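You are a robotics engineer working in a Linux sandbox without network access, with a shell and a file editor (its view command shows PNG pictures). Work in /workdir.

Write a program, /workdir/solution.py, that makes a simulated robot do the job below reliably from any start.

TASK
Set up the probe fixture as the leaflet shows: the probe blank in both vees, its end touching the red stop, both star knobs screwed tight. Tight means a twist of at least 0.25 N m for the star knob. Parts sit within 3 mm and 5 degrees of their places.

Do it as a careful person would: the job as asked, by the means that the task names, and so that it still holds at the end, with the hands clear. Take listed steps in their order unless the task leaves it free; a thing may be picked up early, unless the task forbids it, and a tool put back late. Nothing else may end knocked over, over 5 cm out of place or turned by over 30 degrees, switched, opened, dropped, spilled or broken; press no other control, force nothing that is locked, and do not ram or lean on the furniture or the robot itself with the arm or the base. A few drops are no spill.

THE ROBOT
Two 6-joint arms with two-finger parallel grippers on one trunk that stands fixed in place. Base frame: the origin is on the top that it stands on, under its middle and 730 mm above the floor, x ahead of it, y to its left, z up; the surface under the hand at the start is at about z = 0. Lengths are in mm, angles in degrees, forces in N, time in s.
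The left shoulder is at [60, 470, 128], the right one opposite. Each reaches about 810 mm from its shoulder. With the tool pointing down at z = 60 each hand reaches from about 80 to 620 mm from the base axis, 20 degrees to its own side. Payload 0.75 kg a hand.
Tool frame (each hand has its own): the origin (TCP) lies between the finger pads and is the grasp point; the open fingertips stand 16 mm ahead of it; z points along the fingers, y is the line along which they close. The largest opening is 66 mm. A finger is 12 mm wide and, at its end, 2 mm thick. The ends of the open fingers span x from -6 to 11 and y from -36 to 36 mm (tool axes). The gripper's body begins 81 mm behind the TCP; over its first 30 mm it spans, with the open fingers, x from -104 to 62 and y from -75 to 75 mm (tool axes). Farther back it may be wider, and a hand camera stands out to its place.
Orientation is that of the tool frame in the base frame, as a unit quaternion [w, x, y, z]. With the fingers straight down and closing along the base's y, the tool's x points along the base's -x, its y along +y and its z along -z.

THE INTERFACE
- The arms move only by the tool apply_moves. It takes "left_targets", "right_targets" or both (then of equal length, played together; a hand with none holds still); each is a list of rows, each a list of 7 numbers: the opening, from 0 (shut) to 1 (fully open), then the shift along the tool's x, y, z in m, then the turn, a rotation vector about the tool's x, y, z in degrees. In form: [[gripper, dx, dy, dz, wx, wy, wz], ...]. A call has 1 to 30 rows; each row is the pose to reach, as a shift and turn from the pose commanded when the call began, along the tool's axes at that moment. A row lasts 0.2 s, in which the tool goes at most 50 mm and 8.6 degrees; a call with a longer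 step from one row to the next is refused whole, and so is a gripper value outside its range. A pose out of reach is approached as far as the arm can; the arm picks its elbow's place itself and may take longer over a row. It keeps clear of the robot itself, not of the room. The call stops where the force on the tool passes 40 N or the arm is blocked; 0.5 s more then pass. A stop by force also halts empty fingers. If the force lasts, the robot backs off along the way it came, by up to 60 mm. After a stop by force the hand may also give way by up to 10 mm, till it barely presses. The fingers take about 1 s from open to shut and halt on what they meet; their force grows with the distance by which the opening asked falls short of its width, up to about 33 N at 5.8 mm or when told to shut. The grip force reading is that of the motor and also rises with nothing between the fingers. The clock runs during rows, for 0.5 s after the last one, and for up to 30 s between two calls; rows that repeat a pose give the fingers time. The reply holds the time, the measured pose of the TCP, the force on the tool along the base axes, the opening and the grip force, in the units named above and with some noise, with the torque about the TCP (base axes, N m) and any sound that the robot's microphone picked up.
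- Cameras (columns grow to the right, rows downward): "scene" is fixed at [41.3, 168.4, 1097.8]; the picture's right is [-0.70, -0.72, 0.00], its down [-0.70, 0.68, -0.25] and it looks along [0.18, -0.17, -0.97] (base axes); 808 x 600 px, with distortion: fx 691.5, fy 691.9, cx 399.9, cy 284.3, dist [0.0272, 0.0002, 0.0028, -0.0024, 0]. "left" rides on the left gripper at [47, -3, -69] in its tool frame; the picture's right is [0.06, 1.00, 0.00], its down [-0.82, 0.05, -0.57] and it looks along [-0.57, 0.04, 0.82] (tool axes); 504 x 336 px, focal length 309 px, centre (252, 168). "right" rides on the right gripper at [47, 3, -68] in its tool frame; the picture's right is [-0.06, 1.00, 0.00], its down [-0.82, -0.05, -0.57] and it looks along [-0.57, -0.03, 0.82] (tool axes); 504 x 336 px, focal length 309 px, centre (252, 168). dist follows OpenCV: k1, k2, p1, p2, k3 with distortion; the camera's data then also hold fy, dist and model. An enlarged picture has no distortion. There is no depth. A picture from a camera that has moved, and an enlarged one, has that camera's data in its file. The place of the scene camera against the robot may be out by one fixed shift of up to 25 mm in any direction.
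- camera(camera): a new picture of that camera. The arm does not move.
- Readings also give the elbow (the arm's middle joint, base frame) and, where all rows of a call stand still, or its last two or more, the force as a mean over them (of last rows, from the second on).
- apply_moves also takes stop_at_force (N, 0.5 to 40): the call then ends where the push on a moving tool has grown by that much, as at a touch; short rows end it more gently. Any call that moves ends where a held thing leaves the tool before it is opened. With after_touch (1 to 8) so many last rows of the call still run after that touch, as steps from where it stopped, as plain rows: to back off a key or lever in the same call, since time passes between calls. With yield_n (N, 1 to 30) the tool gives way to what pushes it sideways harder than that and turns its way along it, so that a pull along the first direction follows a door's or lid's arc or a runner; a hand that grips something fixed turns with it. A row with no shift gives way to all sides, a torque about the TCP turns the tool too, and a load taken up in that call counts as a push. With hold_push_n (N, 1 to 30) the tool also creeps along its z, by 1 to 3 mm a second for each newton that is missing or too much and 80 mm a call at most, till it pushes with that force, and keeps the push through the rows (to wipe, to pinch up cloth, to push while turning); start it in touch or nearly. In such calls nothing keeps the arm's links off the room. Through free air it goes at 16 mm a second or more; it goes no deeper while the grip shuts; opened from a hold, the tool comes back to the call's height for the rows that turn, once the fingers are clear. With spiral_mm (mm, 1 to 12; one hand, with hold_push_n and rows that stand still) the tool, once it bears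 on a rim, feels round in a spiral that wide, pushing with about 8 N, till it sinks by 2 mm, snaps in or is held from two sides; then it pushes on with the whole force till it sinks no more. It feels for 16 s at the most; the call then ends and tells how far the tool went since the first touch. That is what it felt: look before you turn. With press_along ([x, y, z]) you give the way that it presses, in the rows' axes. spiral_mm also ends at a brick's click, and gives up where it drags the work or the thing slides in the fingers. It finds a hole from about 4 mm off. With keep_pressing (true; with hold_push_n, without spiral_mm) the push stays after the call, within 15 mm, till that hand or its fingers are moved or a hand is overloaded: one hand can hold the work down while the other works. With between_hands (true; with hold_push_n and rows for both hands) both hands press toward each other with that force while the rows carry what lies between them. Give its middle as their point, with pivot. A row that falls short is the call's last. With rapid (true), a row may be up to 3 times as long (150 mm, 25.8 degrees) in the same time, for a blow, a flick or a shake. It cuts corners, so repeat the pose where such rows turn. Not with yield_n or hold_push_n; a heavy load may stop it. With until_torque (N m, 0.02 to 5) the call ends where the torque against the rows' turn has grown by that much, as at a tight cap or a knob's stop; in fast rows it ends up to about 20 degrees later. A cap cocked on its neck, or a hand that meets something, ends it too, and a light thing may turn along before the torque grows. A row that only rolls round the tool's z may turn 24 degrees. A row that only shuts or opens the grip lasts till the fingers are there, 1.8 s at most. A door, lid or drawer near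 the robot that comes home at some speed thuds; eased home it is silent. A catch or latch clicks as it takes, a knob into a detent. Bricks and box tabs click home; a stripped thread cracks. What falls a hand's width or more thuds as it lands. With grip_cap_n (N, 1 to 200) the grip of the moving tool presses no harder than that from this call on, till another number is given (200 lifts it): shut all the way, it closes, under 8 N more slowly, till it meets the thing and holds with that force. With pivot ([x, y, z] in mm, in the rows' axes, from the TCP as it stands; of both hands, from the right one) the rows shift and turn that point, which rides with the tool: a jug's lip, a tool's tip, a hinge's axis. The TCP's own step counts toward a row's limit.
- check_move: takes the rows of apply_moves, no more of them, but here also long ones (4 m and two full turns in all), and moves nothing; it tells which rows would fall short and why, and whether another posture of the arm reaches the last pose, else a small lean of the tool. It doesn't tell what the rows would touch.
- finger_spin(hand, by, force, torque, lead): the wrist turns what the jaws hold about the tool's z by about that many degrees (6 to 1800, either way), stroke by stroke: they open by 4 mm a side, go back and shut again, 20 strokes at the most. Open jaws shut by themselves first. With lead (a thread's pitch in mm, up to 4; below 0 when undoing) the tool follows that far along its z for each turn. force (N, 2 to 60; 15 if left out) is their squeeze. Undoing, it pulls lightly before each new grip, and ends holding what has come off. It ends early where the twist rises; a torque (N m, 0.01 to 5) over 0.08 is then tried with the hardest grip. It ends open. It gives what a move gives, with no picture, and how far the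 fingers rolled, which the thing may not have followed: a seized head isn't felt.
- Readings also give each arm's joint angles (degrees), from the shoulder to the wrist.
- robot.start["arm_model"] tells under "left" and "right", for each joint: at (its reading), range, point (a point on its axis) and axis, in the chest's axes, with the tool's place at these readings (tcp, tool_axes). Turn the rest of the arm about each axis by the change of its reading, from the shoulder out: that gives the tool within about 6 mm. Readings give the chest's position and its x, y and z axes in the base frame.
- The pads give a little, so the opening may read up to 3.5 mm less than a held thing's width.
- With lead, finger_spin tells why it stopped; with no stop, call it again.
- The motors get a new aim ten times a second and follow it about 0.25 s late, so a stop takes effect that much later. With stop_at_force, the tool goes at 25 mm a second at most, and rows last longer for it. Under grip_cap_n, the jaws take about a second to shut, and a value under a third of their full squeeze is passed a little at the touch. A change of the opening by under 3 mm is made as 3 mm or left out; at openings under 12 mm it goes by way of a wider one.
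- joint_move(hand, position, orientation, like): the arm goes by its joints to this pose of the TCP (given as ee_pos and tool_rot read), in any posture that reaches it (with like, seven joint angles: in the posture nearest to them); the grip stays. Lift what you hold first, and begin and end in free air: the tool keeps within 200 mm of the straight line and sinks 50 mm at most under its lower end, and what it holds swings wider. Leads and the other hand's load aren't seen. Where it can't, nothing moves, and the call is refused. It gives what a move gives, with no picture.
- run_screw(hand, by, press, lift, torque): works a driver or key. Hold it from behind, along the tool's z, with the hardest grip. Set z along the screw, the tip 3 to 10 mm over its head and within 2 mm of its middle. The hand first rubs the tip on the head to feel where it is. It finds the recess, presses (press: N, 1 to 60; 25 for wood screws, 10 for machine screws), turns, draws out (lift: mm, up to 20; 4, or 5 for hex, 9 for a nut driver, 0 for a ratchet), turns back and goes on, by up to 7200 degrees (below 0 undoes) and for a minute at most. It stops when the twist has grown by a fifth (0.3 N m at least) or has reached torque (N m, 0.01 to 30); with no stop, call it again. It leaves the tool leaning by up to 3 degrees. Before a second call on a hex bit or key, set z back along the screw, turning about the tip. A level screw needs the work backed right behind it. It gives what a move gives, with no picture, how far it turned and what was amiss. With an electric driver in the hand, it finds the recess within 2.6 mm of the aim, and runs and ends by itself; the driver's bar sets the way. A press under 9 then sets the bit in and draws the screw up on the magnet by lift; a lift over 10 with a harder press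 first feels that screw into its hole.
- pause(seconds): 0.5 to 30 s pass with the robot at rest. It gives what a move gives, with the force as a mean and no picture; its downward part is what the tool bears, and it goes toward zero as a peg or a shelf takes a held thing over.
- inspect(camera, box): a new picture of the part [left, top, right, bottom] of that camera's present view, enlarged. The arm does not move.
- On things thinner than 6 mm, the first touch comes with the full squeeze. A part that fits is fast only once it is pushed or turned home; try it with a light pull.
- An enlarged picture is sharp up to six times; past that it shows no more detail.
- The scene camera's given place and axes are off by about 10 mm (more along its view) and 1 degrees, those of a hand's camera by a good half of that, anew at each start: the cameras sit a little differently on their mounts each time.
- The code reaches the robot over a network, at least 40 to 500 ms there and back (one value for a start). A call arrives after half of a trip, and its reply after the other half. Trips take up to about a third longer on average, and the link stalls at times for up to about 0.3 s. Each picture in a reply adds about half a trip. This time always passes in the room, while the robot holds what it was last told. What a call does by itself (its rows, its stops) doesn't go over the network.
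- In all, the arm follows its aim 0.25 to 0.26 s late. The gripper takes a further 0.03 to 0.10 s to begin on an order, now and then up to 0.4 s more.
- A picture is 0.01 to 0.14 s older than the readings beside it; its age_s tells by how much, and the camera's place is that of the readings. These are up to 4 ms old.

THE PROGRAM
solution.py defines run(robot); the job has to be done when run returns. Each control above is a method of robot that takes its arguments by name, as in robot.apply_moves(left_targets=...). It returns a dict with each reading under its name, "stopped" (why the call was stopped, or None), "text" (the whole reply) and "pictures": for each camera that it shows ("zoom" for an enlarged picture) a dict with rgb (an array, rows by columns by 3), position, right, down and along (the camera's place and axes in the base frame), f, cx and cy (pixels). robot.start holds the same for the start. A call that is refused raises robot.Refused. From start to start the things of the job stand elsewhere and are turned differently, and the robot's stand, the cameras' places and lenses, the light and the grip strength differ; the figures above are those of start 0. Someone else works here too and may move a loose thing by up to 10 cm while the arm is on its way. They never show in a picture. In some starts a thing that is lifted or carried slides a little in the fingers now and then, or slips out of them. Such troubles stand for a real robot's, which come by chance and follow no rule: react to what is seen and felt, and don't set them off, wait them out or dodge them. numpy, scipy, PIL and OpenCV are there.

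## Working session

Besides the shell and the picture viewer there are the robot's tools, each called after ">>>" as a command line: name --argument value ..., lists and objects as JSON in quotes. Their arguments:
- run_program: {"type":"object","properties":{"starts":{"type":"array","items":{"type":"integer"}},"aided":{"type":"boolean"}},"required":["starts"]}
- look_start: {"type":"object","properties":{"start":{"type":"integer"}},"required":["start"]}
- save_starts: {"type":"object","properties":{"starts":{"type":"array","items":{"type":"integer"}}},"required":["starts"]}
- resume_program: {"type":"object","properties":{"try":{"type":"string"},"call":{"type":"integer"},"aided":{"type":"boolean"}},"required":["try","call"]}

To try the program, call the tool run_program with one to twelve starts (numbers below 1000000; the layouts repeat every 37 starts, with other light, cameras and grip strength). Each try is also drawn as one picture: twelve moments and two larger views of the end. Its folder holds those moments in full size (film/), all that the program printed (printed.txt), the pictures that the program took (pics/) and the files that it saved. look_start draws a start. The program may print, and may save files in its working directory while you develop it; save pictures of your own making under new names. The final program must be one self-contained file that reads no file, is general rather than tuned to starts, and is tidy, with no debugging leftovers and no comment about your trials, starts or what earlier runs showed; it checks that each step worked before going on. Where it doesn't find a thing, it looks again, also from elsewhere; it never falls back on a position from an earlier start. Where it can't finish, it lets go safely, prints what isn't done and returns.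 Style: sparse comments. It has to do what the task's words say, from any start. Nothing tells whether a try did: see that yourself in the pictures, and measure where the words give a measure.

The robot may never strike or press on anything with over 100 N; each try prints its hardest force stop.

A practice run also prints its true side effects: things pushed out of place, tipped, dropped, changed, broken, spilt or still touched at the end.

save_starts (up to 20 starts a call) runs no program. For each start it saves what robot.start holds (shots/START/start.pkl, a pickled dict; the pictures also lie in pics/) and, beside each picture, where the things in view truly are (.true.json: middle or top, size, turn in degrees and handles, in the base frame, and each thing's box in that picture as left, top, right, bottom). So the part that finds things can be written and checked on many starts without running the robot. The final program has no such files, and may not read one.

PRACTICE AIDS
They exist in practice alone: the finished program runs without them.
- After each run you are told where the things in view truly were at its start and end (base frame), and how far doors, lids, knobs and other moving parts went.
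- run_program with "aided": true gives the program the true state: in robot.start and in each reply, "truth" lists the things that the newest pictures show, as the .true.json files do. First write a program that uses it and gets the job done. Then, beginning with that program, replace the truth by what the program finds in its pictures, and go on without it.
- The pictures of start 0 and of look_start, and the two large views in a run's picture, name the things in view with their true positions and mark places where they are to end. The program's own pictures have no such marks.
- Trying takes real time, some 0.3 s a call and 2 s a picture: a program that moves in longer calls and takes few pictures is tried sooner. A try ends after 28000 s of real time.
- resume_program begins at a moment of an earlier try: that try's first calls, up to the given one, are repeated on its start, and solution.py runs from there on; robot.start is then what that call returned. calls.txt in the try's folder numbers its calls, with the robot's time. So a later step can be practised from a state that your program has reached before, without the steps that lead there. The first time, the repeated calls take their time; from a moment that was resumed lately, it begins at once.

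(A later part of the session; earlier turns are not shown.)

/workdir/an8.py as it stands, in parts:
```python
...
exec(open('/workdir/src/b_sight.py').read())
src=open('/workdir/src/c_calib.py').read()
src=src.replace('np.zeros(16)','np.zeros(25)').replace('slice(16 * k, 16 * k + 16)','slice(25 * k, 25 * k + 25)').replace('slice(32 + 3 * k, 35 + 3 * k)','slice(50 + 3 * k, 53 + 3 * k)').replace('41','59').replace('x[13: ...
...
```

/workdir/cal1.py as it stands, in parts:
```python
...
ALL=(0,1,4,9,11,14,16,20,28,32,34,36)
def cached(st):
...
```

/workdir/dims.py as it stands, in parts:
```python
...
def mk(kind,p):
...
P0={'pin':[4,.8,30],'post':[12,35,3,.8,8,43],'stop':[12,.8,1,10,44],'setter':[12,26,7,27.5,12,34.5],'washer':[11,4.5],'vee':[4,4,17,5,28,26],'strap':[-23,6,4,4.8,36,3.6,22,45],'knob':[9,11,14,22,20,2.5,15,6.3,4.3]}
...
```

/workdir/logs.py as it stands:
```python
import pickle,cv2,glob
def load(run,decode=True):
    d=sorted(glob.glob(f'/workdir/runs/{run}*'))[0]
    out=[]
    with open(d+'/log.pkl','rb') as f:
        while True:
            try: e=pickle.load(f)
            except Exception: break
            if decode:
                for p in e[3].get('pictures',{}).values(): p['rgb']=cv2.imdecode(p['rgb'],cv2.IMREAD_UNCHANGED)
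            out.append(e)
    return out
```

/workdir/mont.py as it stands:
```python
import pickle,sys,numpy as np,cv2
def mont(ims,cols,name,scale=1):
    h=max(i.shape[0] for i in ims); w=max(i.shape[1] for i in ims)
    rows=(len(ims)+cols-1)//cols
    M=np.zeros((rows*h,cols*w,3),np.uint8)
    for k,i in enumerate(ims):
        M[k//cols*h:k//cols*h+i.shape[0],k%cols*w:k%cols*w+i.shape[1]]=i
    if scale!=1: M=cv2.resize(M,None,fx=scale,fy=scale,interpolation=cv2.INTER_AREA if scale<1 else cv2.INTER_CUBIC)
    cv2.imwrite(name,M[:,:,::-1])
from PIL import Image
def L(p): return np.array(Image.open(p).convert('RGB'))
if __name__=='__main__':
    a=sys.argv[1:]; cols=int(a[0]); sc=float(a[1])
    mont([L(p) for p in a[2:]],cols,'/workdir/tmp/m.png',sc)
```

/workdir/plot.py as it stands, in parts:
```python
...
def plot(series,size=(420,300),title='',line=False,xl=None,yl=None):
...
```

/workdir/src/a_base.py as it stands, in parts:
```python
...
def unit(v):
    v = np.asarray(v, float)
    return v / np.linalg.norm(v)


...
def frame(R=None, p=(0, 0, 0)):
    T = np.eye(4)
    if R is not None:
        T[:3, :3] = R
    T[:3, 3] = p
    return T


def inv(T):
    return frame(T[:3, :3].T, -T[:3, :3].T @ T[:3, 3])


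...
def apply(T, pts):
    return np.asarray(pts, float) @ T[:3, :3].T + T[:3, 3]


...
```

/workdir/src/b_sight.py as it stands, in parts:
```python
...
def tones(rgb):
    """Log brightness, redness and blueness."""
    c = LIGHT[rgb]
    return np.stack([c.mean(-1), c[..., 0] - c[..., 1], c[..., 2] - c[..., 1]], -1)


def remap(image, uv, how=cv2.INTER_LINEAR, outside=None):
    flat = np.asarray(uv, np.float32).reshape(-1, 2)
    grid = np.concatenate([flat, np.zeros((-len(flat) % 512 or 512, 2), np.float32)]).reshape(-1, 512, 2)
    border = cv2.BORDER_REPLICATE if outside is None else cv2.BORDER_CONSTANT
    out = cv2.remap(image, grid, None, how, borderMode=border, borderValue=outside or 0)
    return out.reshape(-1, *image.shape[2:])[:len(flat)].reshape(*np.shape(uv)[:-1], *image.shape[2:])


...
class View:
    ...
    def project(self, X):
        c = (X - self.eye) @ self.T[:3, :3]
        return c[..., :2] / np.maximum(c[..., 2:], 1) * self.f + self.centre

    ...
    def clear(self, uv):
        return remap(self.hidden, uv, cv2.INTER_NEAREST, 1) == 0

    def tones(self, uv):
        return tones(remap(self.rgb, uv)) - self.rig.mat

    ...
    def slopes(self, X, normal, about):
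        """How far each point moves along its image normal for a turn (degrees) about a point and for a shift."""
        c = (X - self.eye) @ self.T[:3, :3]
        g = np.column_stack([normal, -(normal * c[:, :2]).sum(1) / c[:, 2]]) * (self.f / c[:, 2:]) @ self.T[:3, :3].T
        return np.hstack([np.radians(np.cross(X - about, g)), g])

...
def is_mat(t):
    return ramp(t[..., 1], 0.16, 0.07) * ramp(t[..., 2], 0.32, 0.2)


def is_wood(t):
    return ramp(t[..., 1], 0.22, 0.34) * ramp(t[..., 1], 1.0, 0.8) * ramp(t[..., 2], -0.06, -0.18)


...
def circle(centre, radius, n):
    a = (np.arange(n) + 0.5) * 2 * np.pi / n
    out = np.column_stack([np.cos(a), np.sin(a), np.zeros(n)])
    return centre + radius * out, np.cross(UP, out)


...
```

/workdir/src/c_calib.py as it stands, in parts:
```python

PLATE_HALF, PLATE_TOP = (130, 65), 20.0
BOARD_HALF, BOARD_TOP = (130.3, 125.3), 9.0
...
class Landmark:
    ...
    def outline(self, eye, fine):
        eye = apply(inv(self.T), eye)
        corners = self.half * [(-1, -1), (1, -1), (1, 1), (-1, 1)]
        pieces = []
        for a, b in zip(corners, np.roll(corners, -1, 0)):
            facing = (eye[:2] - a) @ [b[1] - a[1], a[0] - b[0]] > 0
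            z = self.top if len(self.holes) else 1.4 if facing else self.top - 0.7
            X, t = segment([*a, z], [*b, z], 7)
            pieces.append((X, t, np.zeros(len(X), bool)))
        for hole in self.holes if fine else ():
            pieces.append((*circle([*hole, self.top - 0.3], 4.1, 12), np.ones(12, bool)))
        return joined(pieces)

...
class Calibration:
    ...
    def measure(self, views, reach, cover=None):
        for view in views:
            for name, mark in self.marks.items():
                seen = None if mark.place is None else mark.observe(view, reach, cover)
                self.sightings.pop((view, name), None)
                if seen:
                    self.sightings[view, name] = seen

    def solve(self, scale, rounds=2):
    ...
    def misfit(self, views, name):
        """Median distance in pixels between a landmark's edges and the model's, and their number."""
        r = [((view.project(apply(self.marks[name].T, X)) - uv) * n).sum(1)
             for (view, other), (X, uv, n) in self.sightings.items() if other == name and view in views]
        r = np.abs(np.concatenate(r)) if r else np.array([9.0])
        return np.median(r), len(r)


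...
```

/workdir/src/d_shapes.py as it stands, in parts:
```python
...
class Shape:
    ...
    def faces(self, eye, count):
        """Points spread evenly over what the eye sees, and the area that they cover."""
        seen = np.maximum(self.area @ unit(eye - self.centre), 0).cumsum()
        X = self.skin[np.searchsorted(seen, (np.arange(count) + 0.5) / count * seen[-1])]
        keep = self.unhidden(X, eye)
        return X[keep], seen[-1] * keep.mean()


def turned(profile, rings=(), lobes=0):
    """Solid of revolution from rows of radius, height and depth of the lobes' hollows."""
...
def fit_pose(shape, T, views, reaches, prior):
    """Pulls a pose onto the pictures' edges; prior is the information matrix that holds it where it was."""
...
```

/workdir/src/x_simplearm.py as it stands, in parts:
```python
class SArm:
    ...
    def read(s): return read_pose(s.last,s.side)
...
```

View /workdir/tmp/m.png

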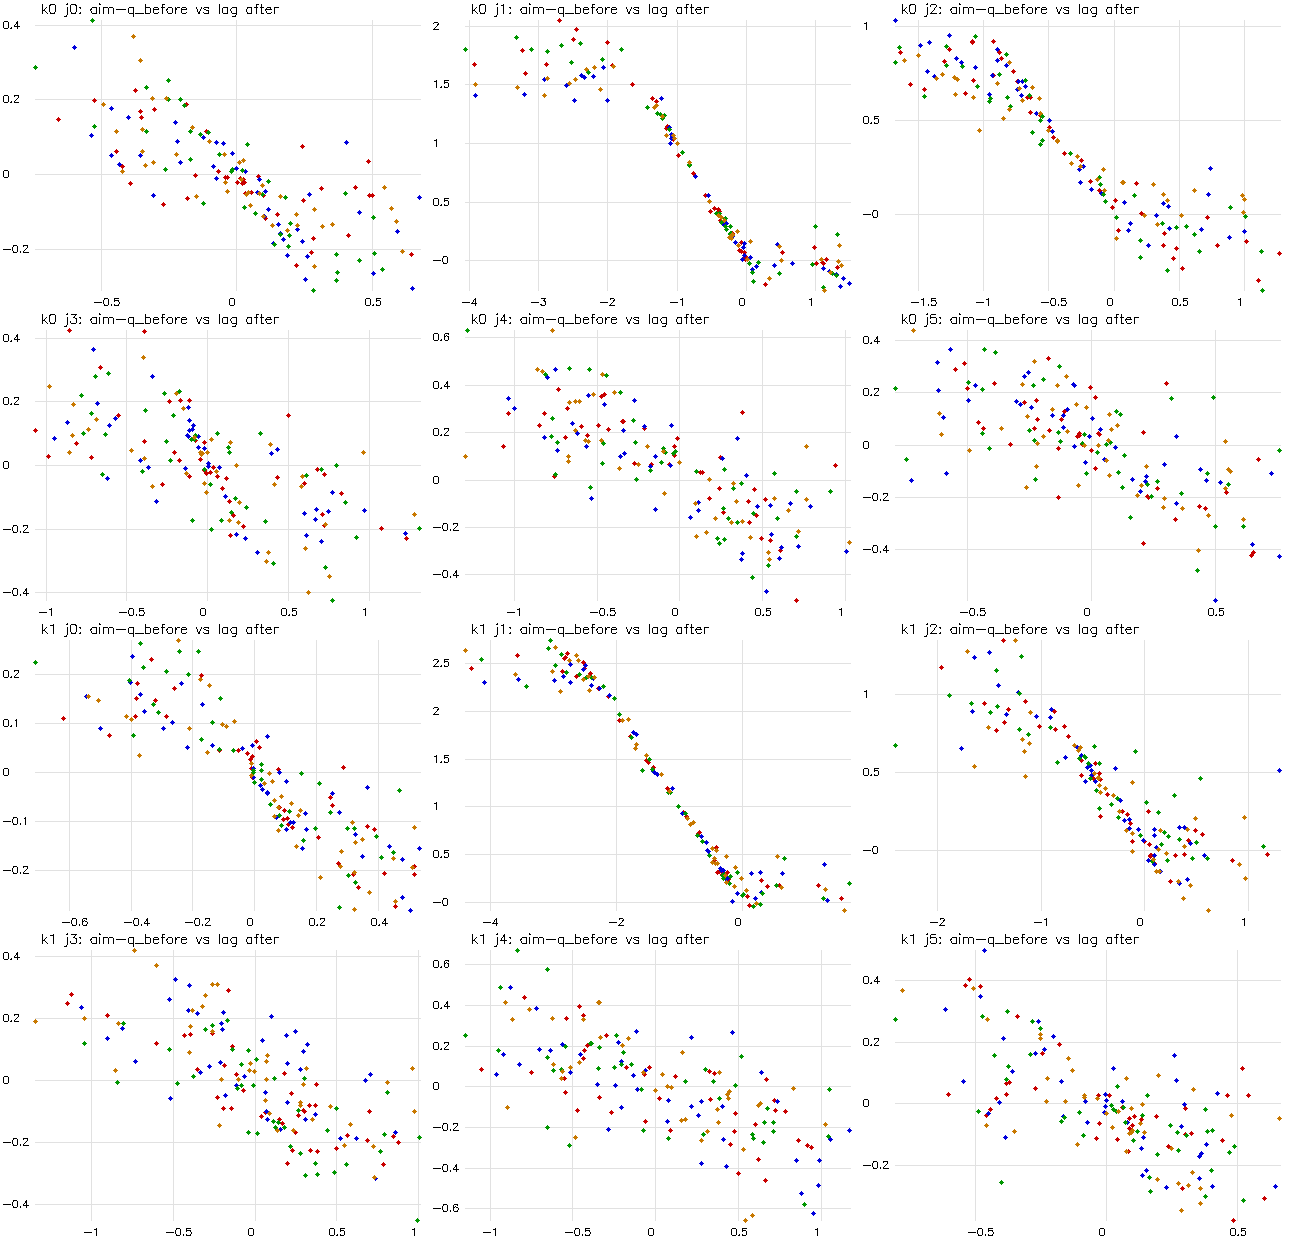

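```bash
cd /workdir
cat shots.py cal1.py common.py | head -90; cat > an28.py <<'E'
from cal1 import *
from mont import mont
import sys
C,S,tr=cached(int(sys.argv[1]))
print([(x['tag'],x['v'].rig.side[0]) for x in S][:40])
mont([x['v'].rgb for x in S if x['tag']=='survey' and x['v'].rig.side==sys.argv[2]],3,'tmp/m.png',.9)
E
python an28.py 34 left
```

```text
from common import *
def shots(run):
    Lg=load(run); out=[]; truth=None; tag=None
    for i,(n,name,kw,r) in enumerate(Lg):
        if name=='note:shot': tag=kw
        if name=='note:truth': truth=kw['things']
        if name in('apply_moves','pause'): last=r
        if name in('camera','inspect'):
            out.append(dict(tag=tag['tag'],thing=tag.get('thing'),side=kw['camera'],p=list(r['pictures'].values())[0],read=last,zoom=name=='inspect'))
    return Lg[0][3],out,truth
from shots import *
for f in ('b_sight','c_calib','d_shapes'): exec(open(f'/workdir/src/{f}.py').read())
def calibrate(st,verbose=True):
    s,S,tr=shots(f'007_start{st}')
    rigs={h:Rig(s,h) for h in ('left','right')}; C=Calibration(rigs)
    for x in S: x['v']=View(rigs[x['side']],x['p'],x['read'][x['side']+'_width'])
    t0=time.time(); sc=[]
    for h,sg in (('left',1),('right',-1)):
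        V=[x['v'] for x in S if x['side']==h and x['tag']=='survey']
        learn_mat_colour(V)
        sc.append(C.marks[h].search(V,(230,470),sorted((sg*150,sg*450)),range(-24,25,3)))
        C.settle(V,(40,25,14,8,4))
    V=[x['v'] for x in S if x['tag'] in('survey','plate')]
    for v in V: v.refresh()
    P=C.marks['plate']; sc.append(P.search(V,(150,470),(-170,220),range(0,180,4)))
    C.settle(V,(20,10,6))
    d=[]
    for k in range(2):
        P.place[2]+=180; X=apply(P.T,np.c_[HOLES,np.full(8,20)])
        d.append(np.mean(np.concatenate([(v.tones(v.project(X))[:,0])[v.clear(v.project(X))] for v in V])))
    if d[0]<d[1]: P.place[2]+=180
    P.place[2]=wrap(P.place[2])
    C.settle(V,(4,3,2,2))
    C.settle(V+[x['v'] for x in S if x['tag']=='close' and not x['zoom']],(3,2,2))
    for x in S: x['v'].refresh()
    if verbose:
        print(st,'t %.1f'%(time.time()-t0),np.array(sc),'plate',P.place,tr[0]['centre'][:2],tr[0]['yaw'],'L',C.marks['left'].place,'R',C.marks['right'].place,' '.join('%.2f/%d'%C.misfit(V,n) for n in C.marks))
    return C,S,tr
ALL=(0,1,4,9,11,14,16,20,28,32,34,36)
def cached(st):
    import os
    f=f'tmp/cal{st}.pkl'
    if not os.path.exists(f):
        C,S,tr=calibrate(st); pickle.dump(({h:(r.errors,r.mat) for h,r in C.rigs.items()},{n:m.place for n,m in C.marks.items()}),open(f,'wb'))
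    e,m=pickle.load(open(f,'rb')); s,S,tr=shots(f'007_start{st}')
    rigs={h:Rig(s,h) for h in e}; C=Calibration(rigs)
    for h in e: rigs[h].set_errors(e[h][0]); rigs[h].mat=e[h][1]
    for n in m: C.marks[n].place=m[n]
    for x in S: x['v']=View(rigs[x['side']],x['p'],x['read'][x['side']+'_width'])
    for h in rigs: rigs[h].fm=rigs[h].locate_fingers([x['v'] for x in S if x['side']==h and x['tag']=='finger' and x['v'].width>5])
    for x in S: x['v'].refresh()
    return C,S,tr
if __name__=='__main__':
    for st in ALL:
        C,S,tr=cached(st)
        for r in C.rigs.values(): D=r.bracket@inv(r.mount); print('   %.2f'%r.fm,rotvec(D[:3,:3]),apply(D,[3,0,16])-[3,0,16])
exec(open('/workdir/src/a_base.py').read())
from logs import load
from mont import mont,L
import pickle,json
np.set_printoptions(suppress=True,linewidth=200,precision=2)
def camT(p):
    R=np.array([p['right'],p['down'],p['along']]).T; u,_,v=np.linalg.svd(R); return frame(u@v,p['position'])
def proj(p,T,X):
    c=apply(inv(T),X); return np.stack([p['f']*c[...,0]/c[...,2]+p['cx'],p['f']*c[...,1]/c[...,2]+p['cy']],-1)
def ortho(p,T,P,w,h,z,s):
    gx,gy=np.meshgrid(np.arange(-w,w,s),np.arange(h,-h,-s))
    X=apply(P,np.stack([gx,gy,np.full_like(gx,z)],-1)); c=apply(inv(T),X)
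    x,y=c[...,0]/c[...,2],c[...,1]/c[...,2]
    if 'dist' in p:
        k1,k2,p1,p2,k3=p['dist']; r2=x*x+y*y; m=1+k1*r2+k2*r2*r2
        x,y=x*m+2*p1*x*y+p2*(r2+2*x*x),y*m+p1*(r2+2*y*y)+2*p2*x*y
    return cv2.remap(p['rgb'],(p['f']*x+p['cx']).astype('f4'),(p.get('fy',p['f'])*y+p['cy']).astype('f4'),cv2.INTER_CUBIC)
[('survey', 'l'), ('survey', 'l'), ('survey', 'l'), ('survey', 'l'), ('survey', 'l'), ('survey', 'l'), ('survey', 'l'), ('survey', 'l'), ('survey', 'l'), ('survey', 'l'), ('survey', 'l'), ('plate', 'l'), ('plate', 'l'), ('plate', 'l'), ('plate', 'l'), ('plate', 'l'), ('finger', 'l'), ('finger', 'l'), ('finger', 'l'), ('finger', 'l'), ('finger', 'l'), ('finger', 'l'), ('finger', 'l'), ('finger', 'l'), ('finger', 'l'), ('close', 'l'), ('close', 'l'), ('close', 'l'), ('close', 'l'), ('close', 'l'), ('close', 'l'), ('close', 'l'), ('close', 'l'), ('close', 'l'), ('close', 'l'), ('close', 'l'), ('close', 'l'), ('close', 'l'), ('close', 'l'), ('close', 'l')]
```

View /workdir/tmp/m.png

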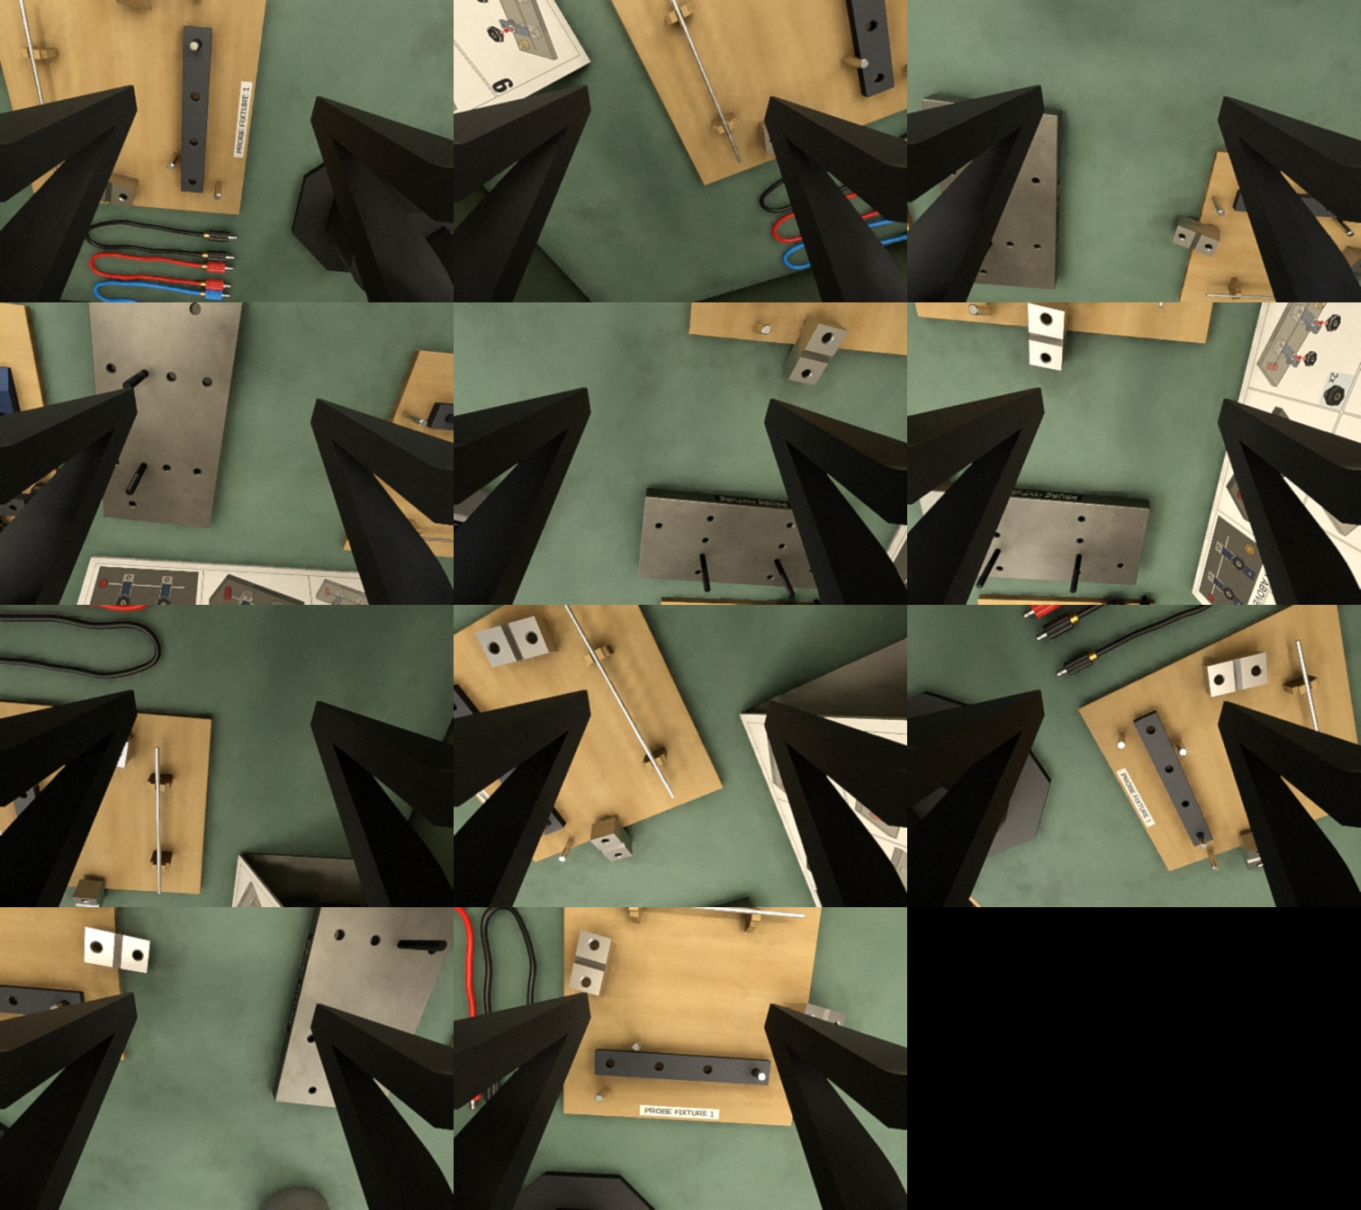

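```bash
cd /workdir; cat > an29.py <<'E'
import json,glob,collections,numpy as np
Z=collections.defaultdict(collections.Counter); allT={}
for st in range(37):
    T={}
    for f in glob.glob(f'shots/{st}/**/*.true.json',recursive=True):
        d=json.load(open(f)); d=d if isinstance(d,list) else d.get('things',d)
        for t in d: T[t['name'],tuple(t['centre'])]=t
    allT[st]=list(T.values())
    for t in T.values(): Z[t['name']][(round(t['centre'][2]),t['tilt'])]+=1
for k,v in Z.items(): print(k,sum(v.values()),sorted(v.items()))
print([len(v) for v in allT.values()])
import pickle; pickle.dump(allT,open('tmp/truth37.pkl','wb'))
E
python an29.py | sed 's/), (/ /g; s/), /:/g; s/[()]//g; s/\.0//g; s/, /,/g'
cat > an30.py <<'E'
from cal1 import *
ims=[]
for st in (0,4,11,28,34,36):
    C,S,tr=cached(st); V=[x['v'] for x in S if x['tag'] in('survey','plate')]
    gx,gy=np.meshgrid(np.arange(760,-40,-2.),np.arange(660,-660,-2.),indexing='ij'); X=np.stack([gx,gy,0*gx+4],-1)
    A=[]
    for v in V:
        uv=v.project(X); c=remap(v.rgb,uv).astype('f2'); c[~v.clear(uv)]=np.nan; A.append(c)
    A=np.sort(np.array(A),0); n=(~np.isnan(A[...,0])).sum(0); M=np.take_along_axis(A,(np.maximum(n-1,0)//2)[None,...,None].repeat(3,-1),0)[0]
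    im=np.nan_to_num(M).astype('u1'); cv2.putText(im,str(st),(5,20),0,.7,(255,255,0),2); ims.append(im)
mont(ims,2,'tmp/m.png')
E
python an30.py
```

```text
tooling plate 37 [37,0:37]
dowel pin 126 [4,90:5 13,90:1 15,0:11 24,0:109]
dowelled vee block 74 [11,0:1 17,17:1 17,18:1 17,30:1 17,35:1 18,14:3 18,15:2 18,16:3 18,18:1 18,22:1 19,16:2 19,18:1 20,0:56]
heel post 74 [8,90:3 11,103:3 14,124:1 17,90:4 22,0:9 31,0:54]
strap clamp 73 [6,0:2 10,28:1 11,38:1 12,10:1 13,9:2 13,10:2 13,12:2 15,0:62]
thick washer 74 [19,0:74]
end stop 36 [10,90:4 12,96:3 19,90:1 22,0:6 22,180:2 31,0:20]
height setter 36 [12,90:3 17,0:8 17,180:2 21,90:1 26,0:22]
probe blank 37 [31,0:37]
star knob 22 [13,0:2 13,180:1 15,45:1 20,90:1 22,0:17]
clamp board 2 [12,0:2]
probe fixture leaflet 1 [133,0:1]
[16,16,16,16,16,16,16,16,16,16,16,16,16,16,16,16,16,16,16,16,16,16,16,16,16,16,16,16,16,16,16,16,16,16,16,16,16]
```

View /workdir/tmp/m.png

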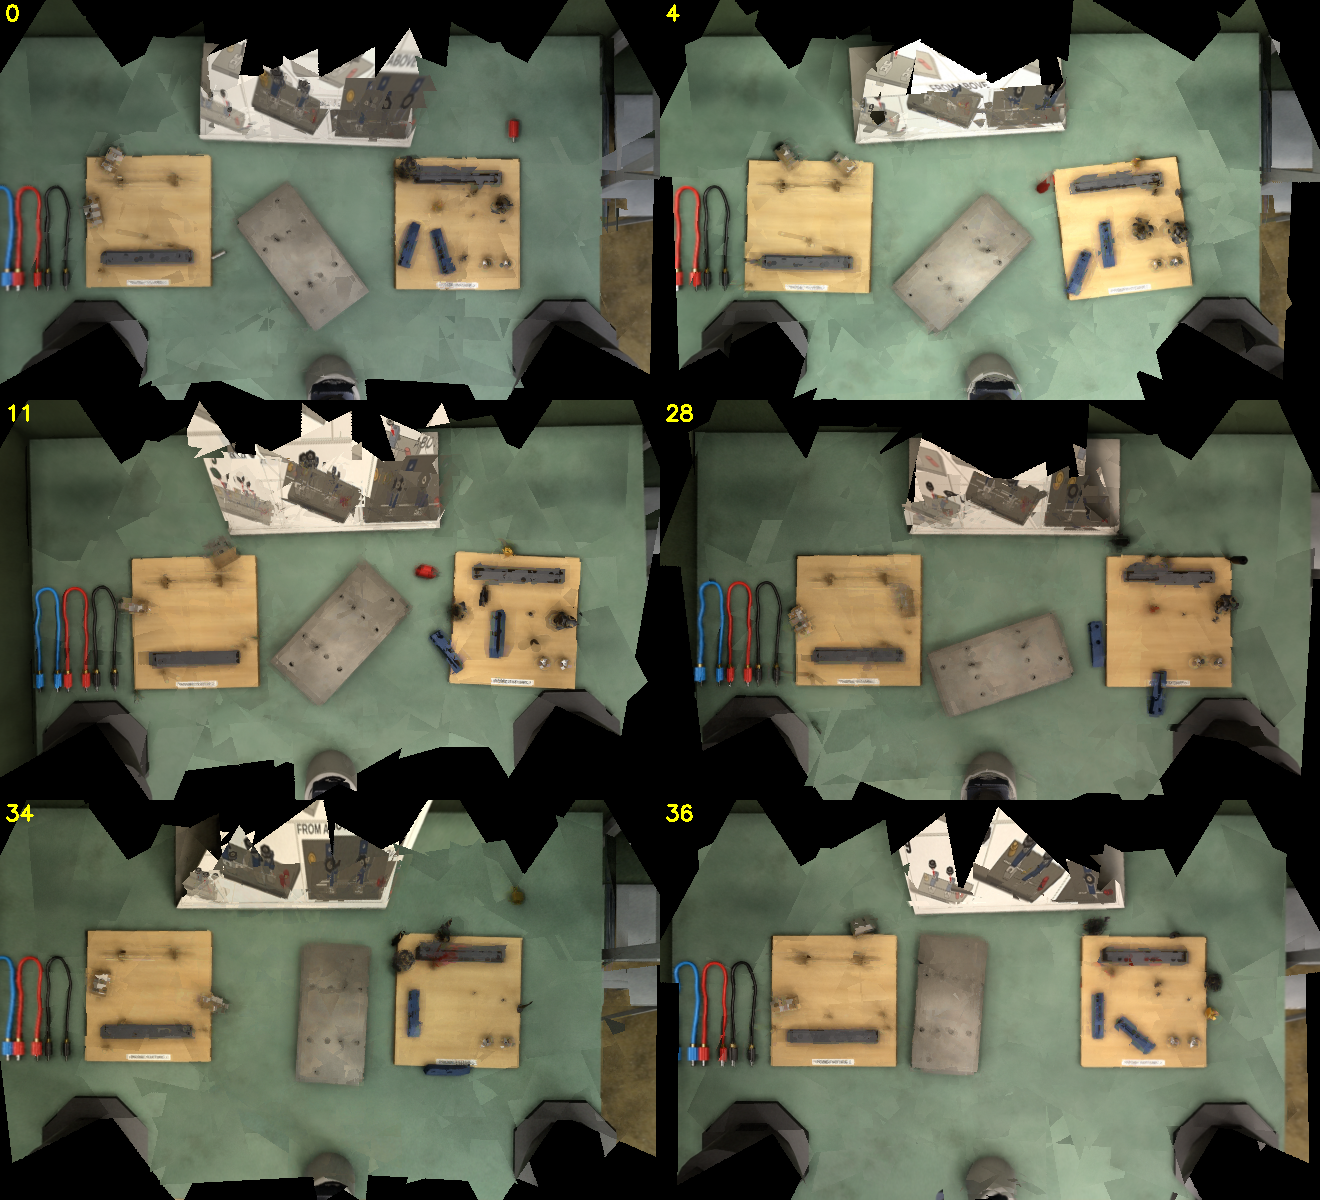

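```bash
cd /workdir; cat > an31.py <<'E'
from cal1 import *
import sys
def attempt(top,half,edge,hr,hz,sts=(0,4,9,14,20,34)):
    global PLATE_TOP,PLATE_HALF
    PLATE_TOP,PLATE_HALF=top,half
    out=[]
    for st in sts:
        C,S,tr=data[st]; P=C.marks['plate']; P.top=top; P.half=np.array(half,float)
        V=[x['v'] for x in S if x['tag'] in('survey','plate') or x['tag']=='close' and not x['zoom']]
        for r in (3,2): C.measure(V,r); C.solve(.5)
        out.append([C.misfit(V,n)[0] for n in C.marks])
    return np.mean(out,0)
data={st:cached(st) for st in (0,4,9,14,20,34)}
for top in (20,21,21.5,22,22.5): print(top,attempt(top,(130,65),0,0,0)*100)
# residual by edge class
attempt(22,(130,65),0,0,0)
rows=[];R={}
for st,(C,S,tr) in data.items():
    P=C.marks['plate']
    for (v,n),(X,uv,nn) in C.sightings.items():
        if n!='plate': continue
        W=apply(P.T,X); r=((uv-v.project(W))*nn).sum(1); A=v.slopes(W,nn,v.eye)[:,3:]@P.T[:3,:3]; eye=apply(inv(P.T),v.eye)
        for x,a,e in zip(X,A,r):
            d=np.linalg.norm(HOLES-x[:2],axis=1); k=d.argmin()
            if d[k]<5: R.setdefault(('hole',k),[]).append([*a,a[:2]@unit(x[:2]-HOLES[k]),e])
            else:
                ax=int(abs(abs(x[1])-65)<.01); sg=np.sign(x[ax]); R.setdefault(('edge',ax,bool((eye[ax]-x[ax])*sg>0)),[]).append([a[ax]*sg,a[2],e])
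for k in sorted(R):
    M=np.array(R[k]); f=least_squares(lambda p:M[:,:-1]@p-M[:,-1],np.zeros(M.shape[1]-1),loss='cauchy',f_scale=.3); print(k,len(M),f.x,np.median(abs(f.fun)).round(2))
C,S,tr=data[34]
mont([x['v'].rgb for x in S if x['tag']=='plate'][:6],3,'tmp/m.png')
E
python an31.py
```

```text
20 [20.88 22.34 35.27]
21 [20.69 21.9  40.23]
21.5 [22.21 23.6  43.86]
22 [23.84 25.86 46.78]
22.5 [25.26 27.86 48.42]
('edge', 0, False) 2175 [ 0.07 -0.73] 0.23
('edge', 0, True) 865 [ 0.04 -1.48] 0.38
('edge', 1, False) 4911 [ 0.01 -0.52] 0.24
('edge', 1, True) 2092 [ 0.1  -1.14] 0.36
('hole', np.int64(0)) 1447 [-0.1   0.03 -0.14 -0.06] 0.52
('hole', np.int64(1)) 1475 [ 0.01 -0.03 -0.49  0.23] 0.53
('hole', np.int64(2)) 1473 [ 0.03  0.02  0.1  -0.21] 0.53
('hole', np.int64(3)) 1509 [ 0.03 -0.02 -0.26  0.07] 0.55
('hole', np.int64(4)) 1153 [-0.01  0.06  0.03 -0.3 ] 0.41
('hole', np.int64(5)) 980 [-0.14 -0.07  0.1  -0.45] 0.39
('hole', np.int64(6)) 1350 [ 0.04  0.02 -0.29  0.05] 0.49
('hole', np.int64(7)) 1409 [-0.06 -0.08  0.08 -0.01] 0.53
```

View /workdir/tmp/m.png

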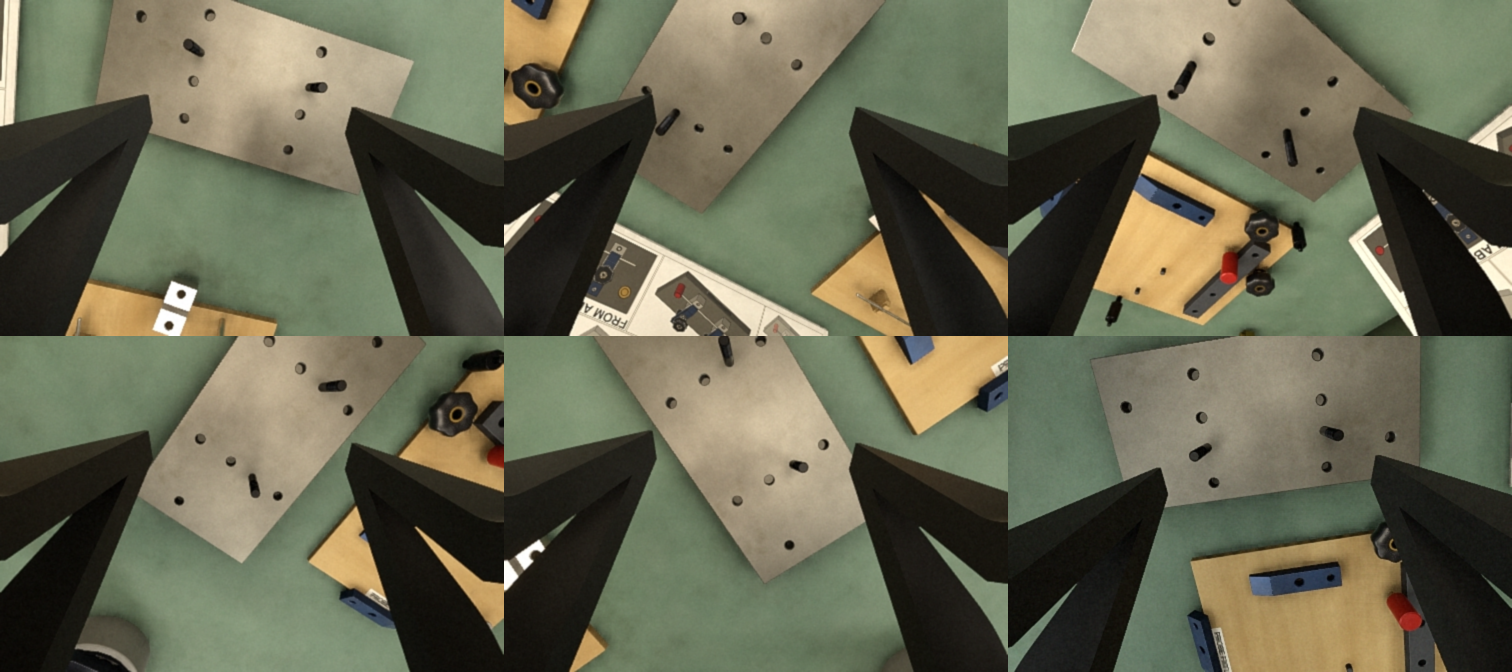

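```bash
cd /workdir; python - <<'E'
s=open('src/c_calib.py').read()
s=s.replace("PLATE_HALF, PLATE_TOP = (130, 65), 20.0","PLATE_HALF, PLATE_TOP = (130, 65), 22.0")
s=s.replace("z = self.top if len(self.holes) else 1.4 if facing else self.top - 0.7","z = self.top - 0.7 if not facing else self.top - 1.3 if len(self.holes) else 1.4")
s=s.replace("circle([*hole, self.top - 0.3], 4.1, 12)","circle([*hole, self.top - 0.6], 4.15, 12)")
open('src/c_calib.py','w').write(s)
E
rm tmp/cal*.pkl; sed -i 's/np.full(8,20)/np.full(8,22)/' cal1.py; export OMP_NUM_THREADS=1; python cal1.py | cut -c1-170 | grep -v '^   '
cat > an32.py <<'E'
from dims import *
STUD=turned([(3.9,0),(3.9,51),(3,52)])
for st in ALL[:8]:
    C,S,tr=cached(st); P=C.marks['plate'].T; V=[x['v'] for x in S if x['tag']=='plate']; o=[]
    for x in (-50,50):
        T=fit_pose(STUD,P@frame(p=[x,16,22]),V,(3,2,1.2,.8),np.diag(np.array([.05,.05,.05,3,3,3.])**-2)); o.append((inv(P)@T)[:3,3])
    print(st,*o)
E
python an32.py
```

```text
0 t 6.7 [1.34 1.43 1.79] plate [247.51  57.84  36.51] [250.0, 57.0] 36.0 L [317.53 362.76   0.17] R [ 312.86 -254.      0.05] 0.25/849 0.26/799 0.39/2474
1 t 7.4 [1.48 1.24 1.68] plate [ 401.76   81.55 -107.31] [400.0, 77.0] -108.0 L [364.53 368.95   0.48] R [ 369.43 -250.7     0.45] 0.24/778 0.27/780 0.34/2651
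4 t 7.0 [1.12 0.99 1.74] plate [234.25  56.81 134.83] [234.0, 55.0] 135.0 L [307.97 362.74  -1.45] R [ 304.64 -264.68    6.82] 0.23/840 0.31/811 0.35/2786
9 t 8.2 [1.01 1.25 1.68] plate [264.53 122.8  166.22] [265.0, 120.0] 165.0 L [297.86 379.48   2.38] R [ 316.48 -254.41    2.2 ] 0.23/830 0.31/722 0.44/2656
11 t 7.3 [1.29 1.1  1.63] plate [290.8  -21.3  -43.29] [284.0, -26.0] -45.0 L [315.12 270.44   1.34] R [ 320.08 -368.14   -2.66] 0.23/893 0.23/611 0.33/2619
14 t 7.7 [1.35 1.13 1.68] plate [360.08  -9.63  72.29] [359.0, -12.0] 72.0 L [333.88 329.26   1.95] R [ 319.16 -302.91    0.61] 0.23/832 0.28/815 0.39/2676
16 t 7.3 [1.36 1.23 1.77] plate [395.07 -25.93  95.19] [400.0, -22.0] 96.0 L [380.94 265.07  -4.68] R [ 358.01 -358.64   -0.38] 0.26/905 0.27/648 0.36/2432
20 t 7.2 [1.48 0.95 1.61] plate [302.54  20.2   38.17] [301.0, 17.0] 38.0 L [365.57 318.21   0.18] R [ 366.65 -301.52   -0.  ] 0.28/864 0.31/657 0.34/2845
28 t 6.7 [0.91 1.27 1.76] plate [230.67 -21.19 -71.35] [227.0, -20.0] -71.0 L [319.58 263.23  -0.21] R [ 317.   -356.15   -0.28] 0.30/843 0.35/635 0.35/2608
32 t 6.6 [1.31 1.02 1.58] plate [251.33 -27.72 123.51] [249.0, -27.0] 124.0 L [319.15 263.66  -0.36] R [ 317.37 -363.09    0.49] 0.22/834 0.27/802 0.36/2502
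34 t 7.3 [1.46 1.39 1.71] plate [329.68  -5.14 176.86] [329.0, -4.0] 177.0 L [368.99 362.93  -0.51] R [ 358.1  -255.28   -1.51] 0.18/655 0.22/837 0.34/2716
36 t 7.1 [1.22 1.05 1.71] plate [349.82  82.88  -4.6 ] [356.0, 85.0] -4.0 L [359.44 312.74  -0.14] R [ 357.34 -306.23   -0.2 ] 0.20/931 0.31/748 0.34/2303
0 [-49.98  16.88  22.4 ] [50.34 17.05 21.63]
1 [-50.2   16.91  22.11] [49.89 17.08 21.9 ]
4 [-50.39  16.87  21.77] [50.12 16.79 21.99]
9 [-50.34  16.78  21.33] [49.98 16.57 22.19]
11 [-50.13  16.93  22.24] [50.3  16.98 21.63]
14 [-50.17  16.83  21.85] [50.27 16.9  21.55]
16 [-50.29  16.8   21.69] [50.2  16.94 22.09]
20 [-49.96  16.96  22.08] [50.52 17.03 21.26]
```

```bash
cd /workdir; export OMP_NUM_THREADS=1; python dims.py; cat > an33.py <<'E'
from dims import *; from plot import plot
inst=pickle.load(open('tmp/inst.pkl','rb'))
cal={st:cached(st) for st in ALL}
def level(v):
    t=tones(v.rgb[::6,::6]).reshape(-1,3)-v.rig.mat; m=is_mat(t)*(t[:,0]>3.7)>.8; w=is_wood(t)*(t[:,0]>3.7)>.8
    return (np.median(t[m,0]) if m.sum()>100 else np.nan),(np.median(t[w,0]) if w.sum()>100 else np.nan)
LV=np.array([level(x['v']) for C,S,tr in cal.values() for x in S if x['tag']=='survey']); print(np.nanmean(LV,0),np.nanstd(LV,0),np.nanmean(LV[:,1]-LV[:,0]),np.nanstd(LV[:,1]-LV[:,0]))
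bg={'mat':[],'wood':[],'plate':[],'rack':[]}; rng=np.random.default_rng(0)
for st,(C,S,tr) in cal.items():
    for x in S:
        if x['tag']!='survey': continue
        v=x['v']; B=C.marks[v.rig.side].T
        for k,X in (('mat',np.c_[rng.uniform(60,160,20),rng.uniform(-300,300,20),np.zeros(20)]),('wood',apply(B,np.c_[rng.uniform(-40,60,8),rng.uniform(-110,110,8),np.full(8,9)])),('plate',apply(C.marks['plate'].T,np.c_[rng.uniform(-110,110,5),rng.uniform(-55,55,5),np.full(5,22)])),('rack',apply(B,np.c_[rng.uniform(-8,8,3)+(-70 if v.rig.side=='left' else 90),rng.uniform(-80,80,3),np.full(3,20)]))):
            uv=v.project(X); bg[k]+=v.tones(uv)[v.clear(uv)].tolist()
ims=[]; out={}
for k,I in inst.items():
    sh=mk(k,P0[k]); P=[]
    for V,T,st,tilt,s in I:
        for x in cal[st][1]:
            v=x['v']
            if x['tag']!='survey' or np.linalg.norm(v.eye-T[:3,3])>380: continue
            X,_=sh.faces(apply(inv(T),v.eye),12); uv=v.project(apply(T,X)); P+=v.tones(uv)[v.clear(uv)].tolist()
    out[k]=np.array(P)
out.update({k:np.array(v) for k,v in bg.items()}); pickle.dump(out,open('tmp/col.pkl','wb'))
for k,P in out.items():
    P=P[rng.permutation(len(P))[:700]]
    ims.append(plot([(P[m,1],P[m,2]) for m in (P[:,0]>4.6,(P[:,0]<=4.6)&(P[:,0]>3.8),P[:,0]<=3.8) if 1],(330,300),k+' L '+str(np.percentile(P[:,0],[10,50,90]).round(1)),xl=(-.5,2),yl=(-1.6,1)))
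mont(ims,4,'tmp/m.png')
E
python an33.py
```

```text
{'pin': 16, 'post': 18, 'stop': 11, 'setter': 11, 'washer': 14, 'vee': 14, 'strap': 14, 'knob': 10}
[4.73 5.  ] [0.17 0.12] 0.28291689702706746 0.12293289561441917
```

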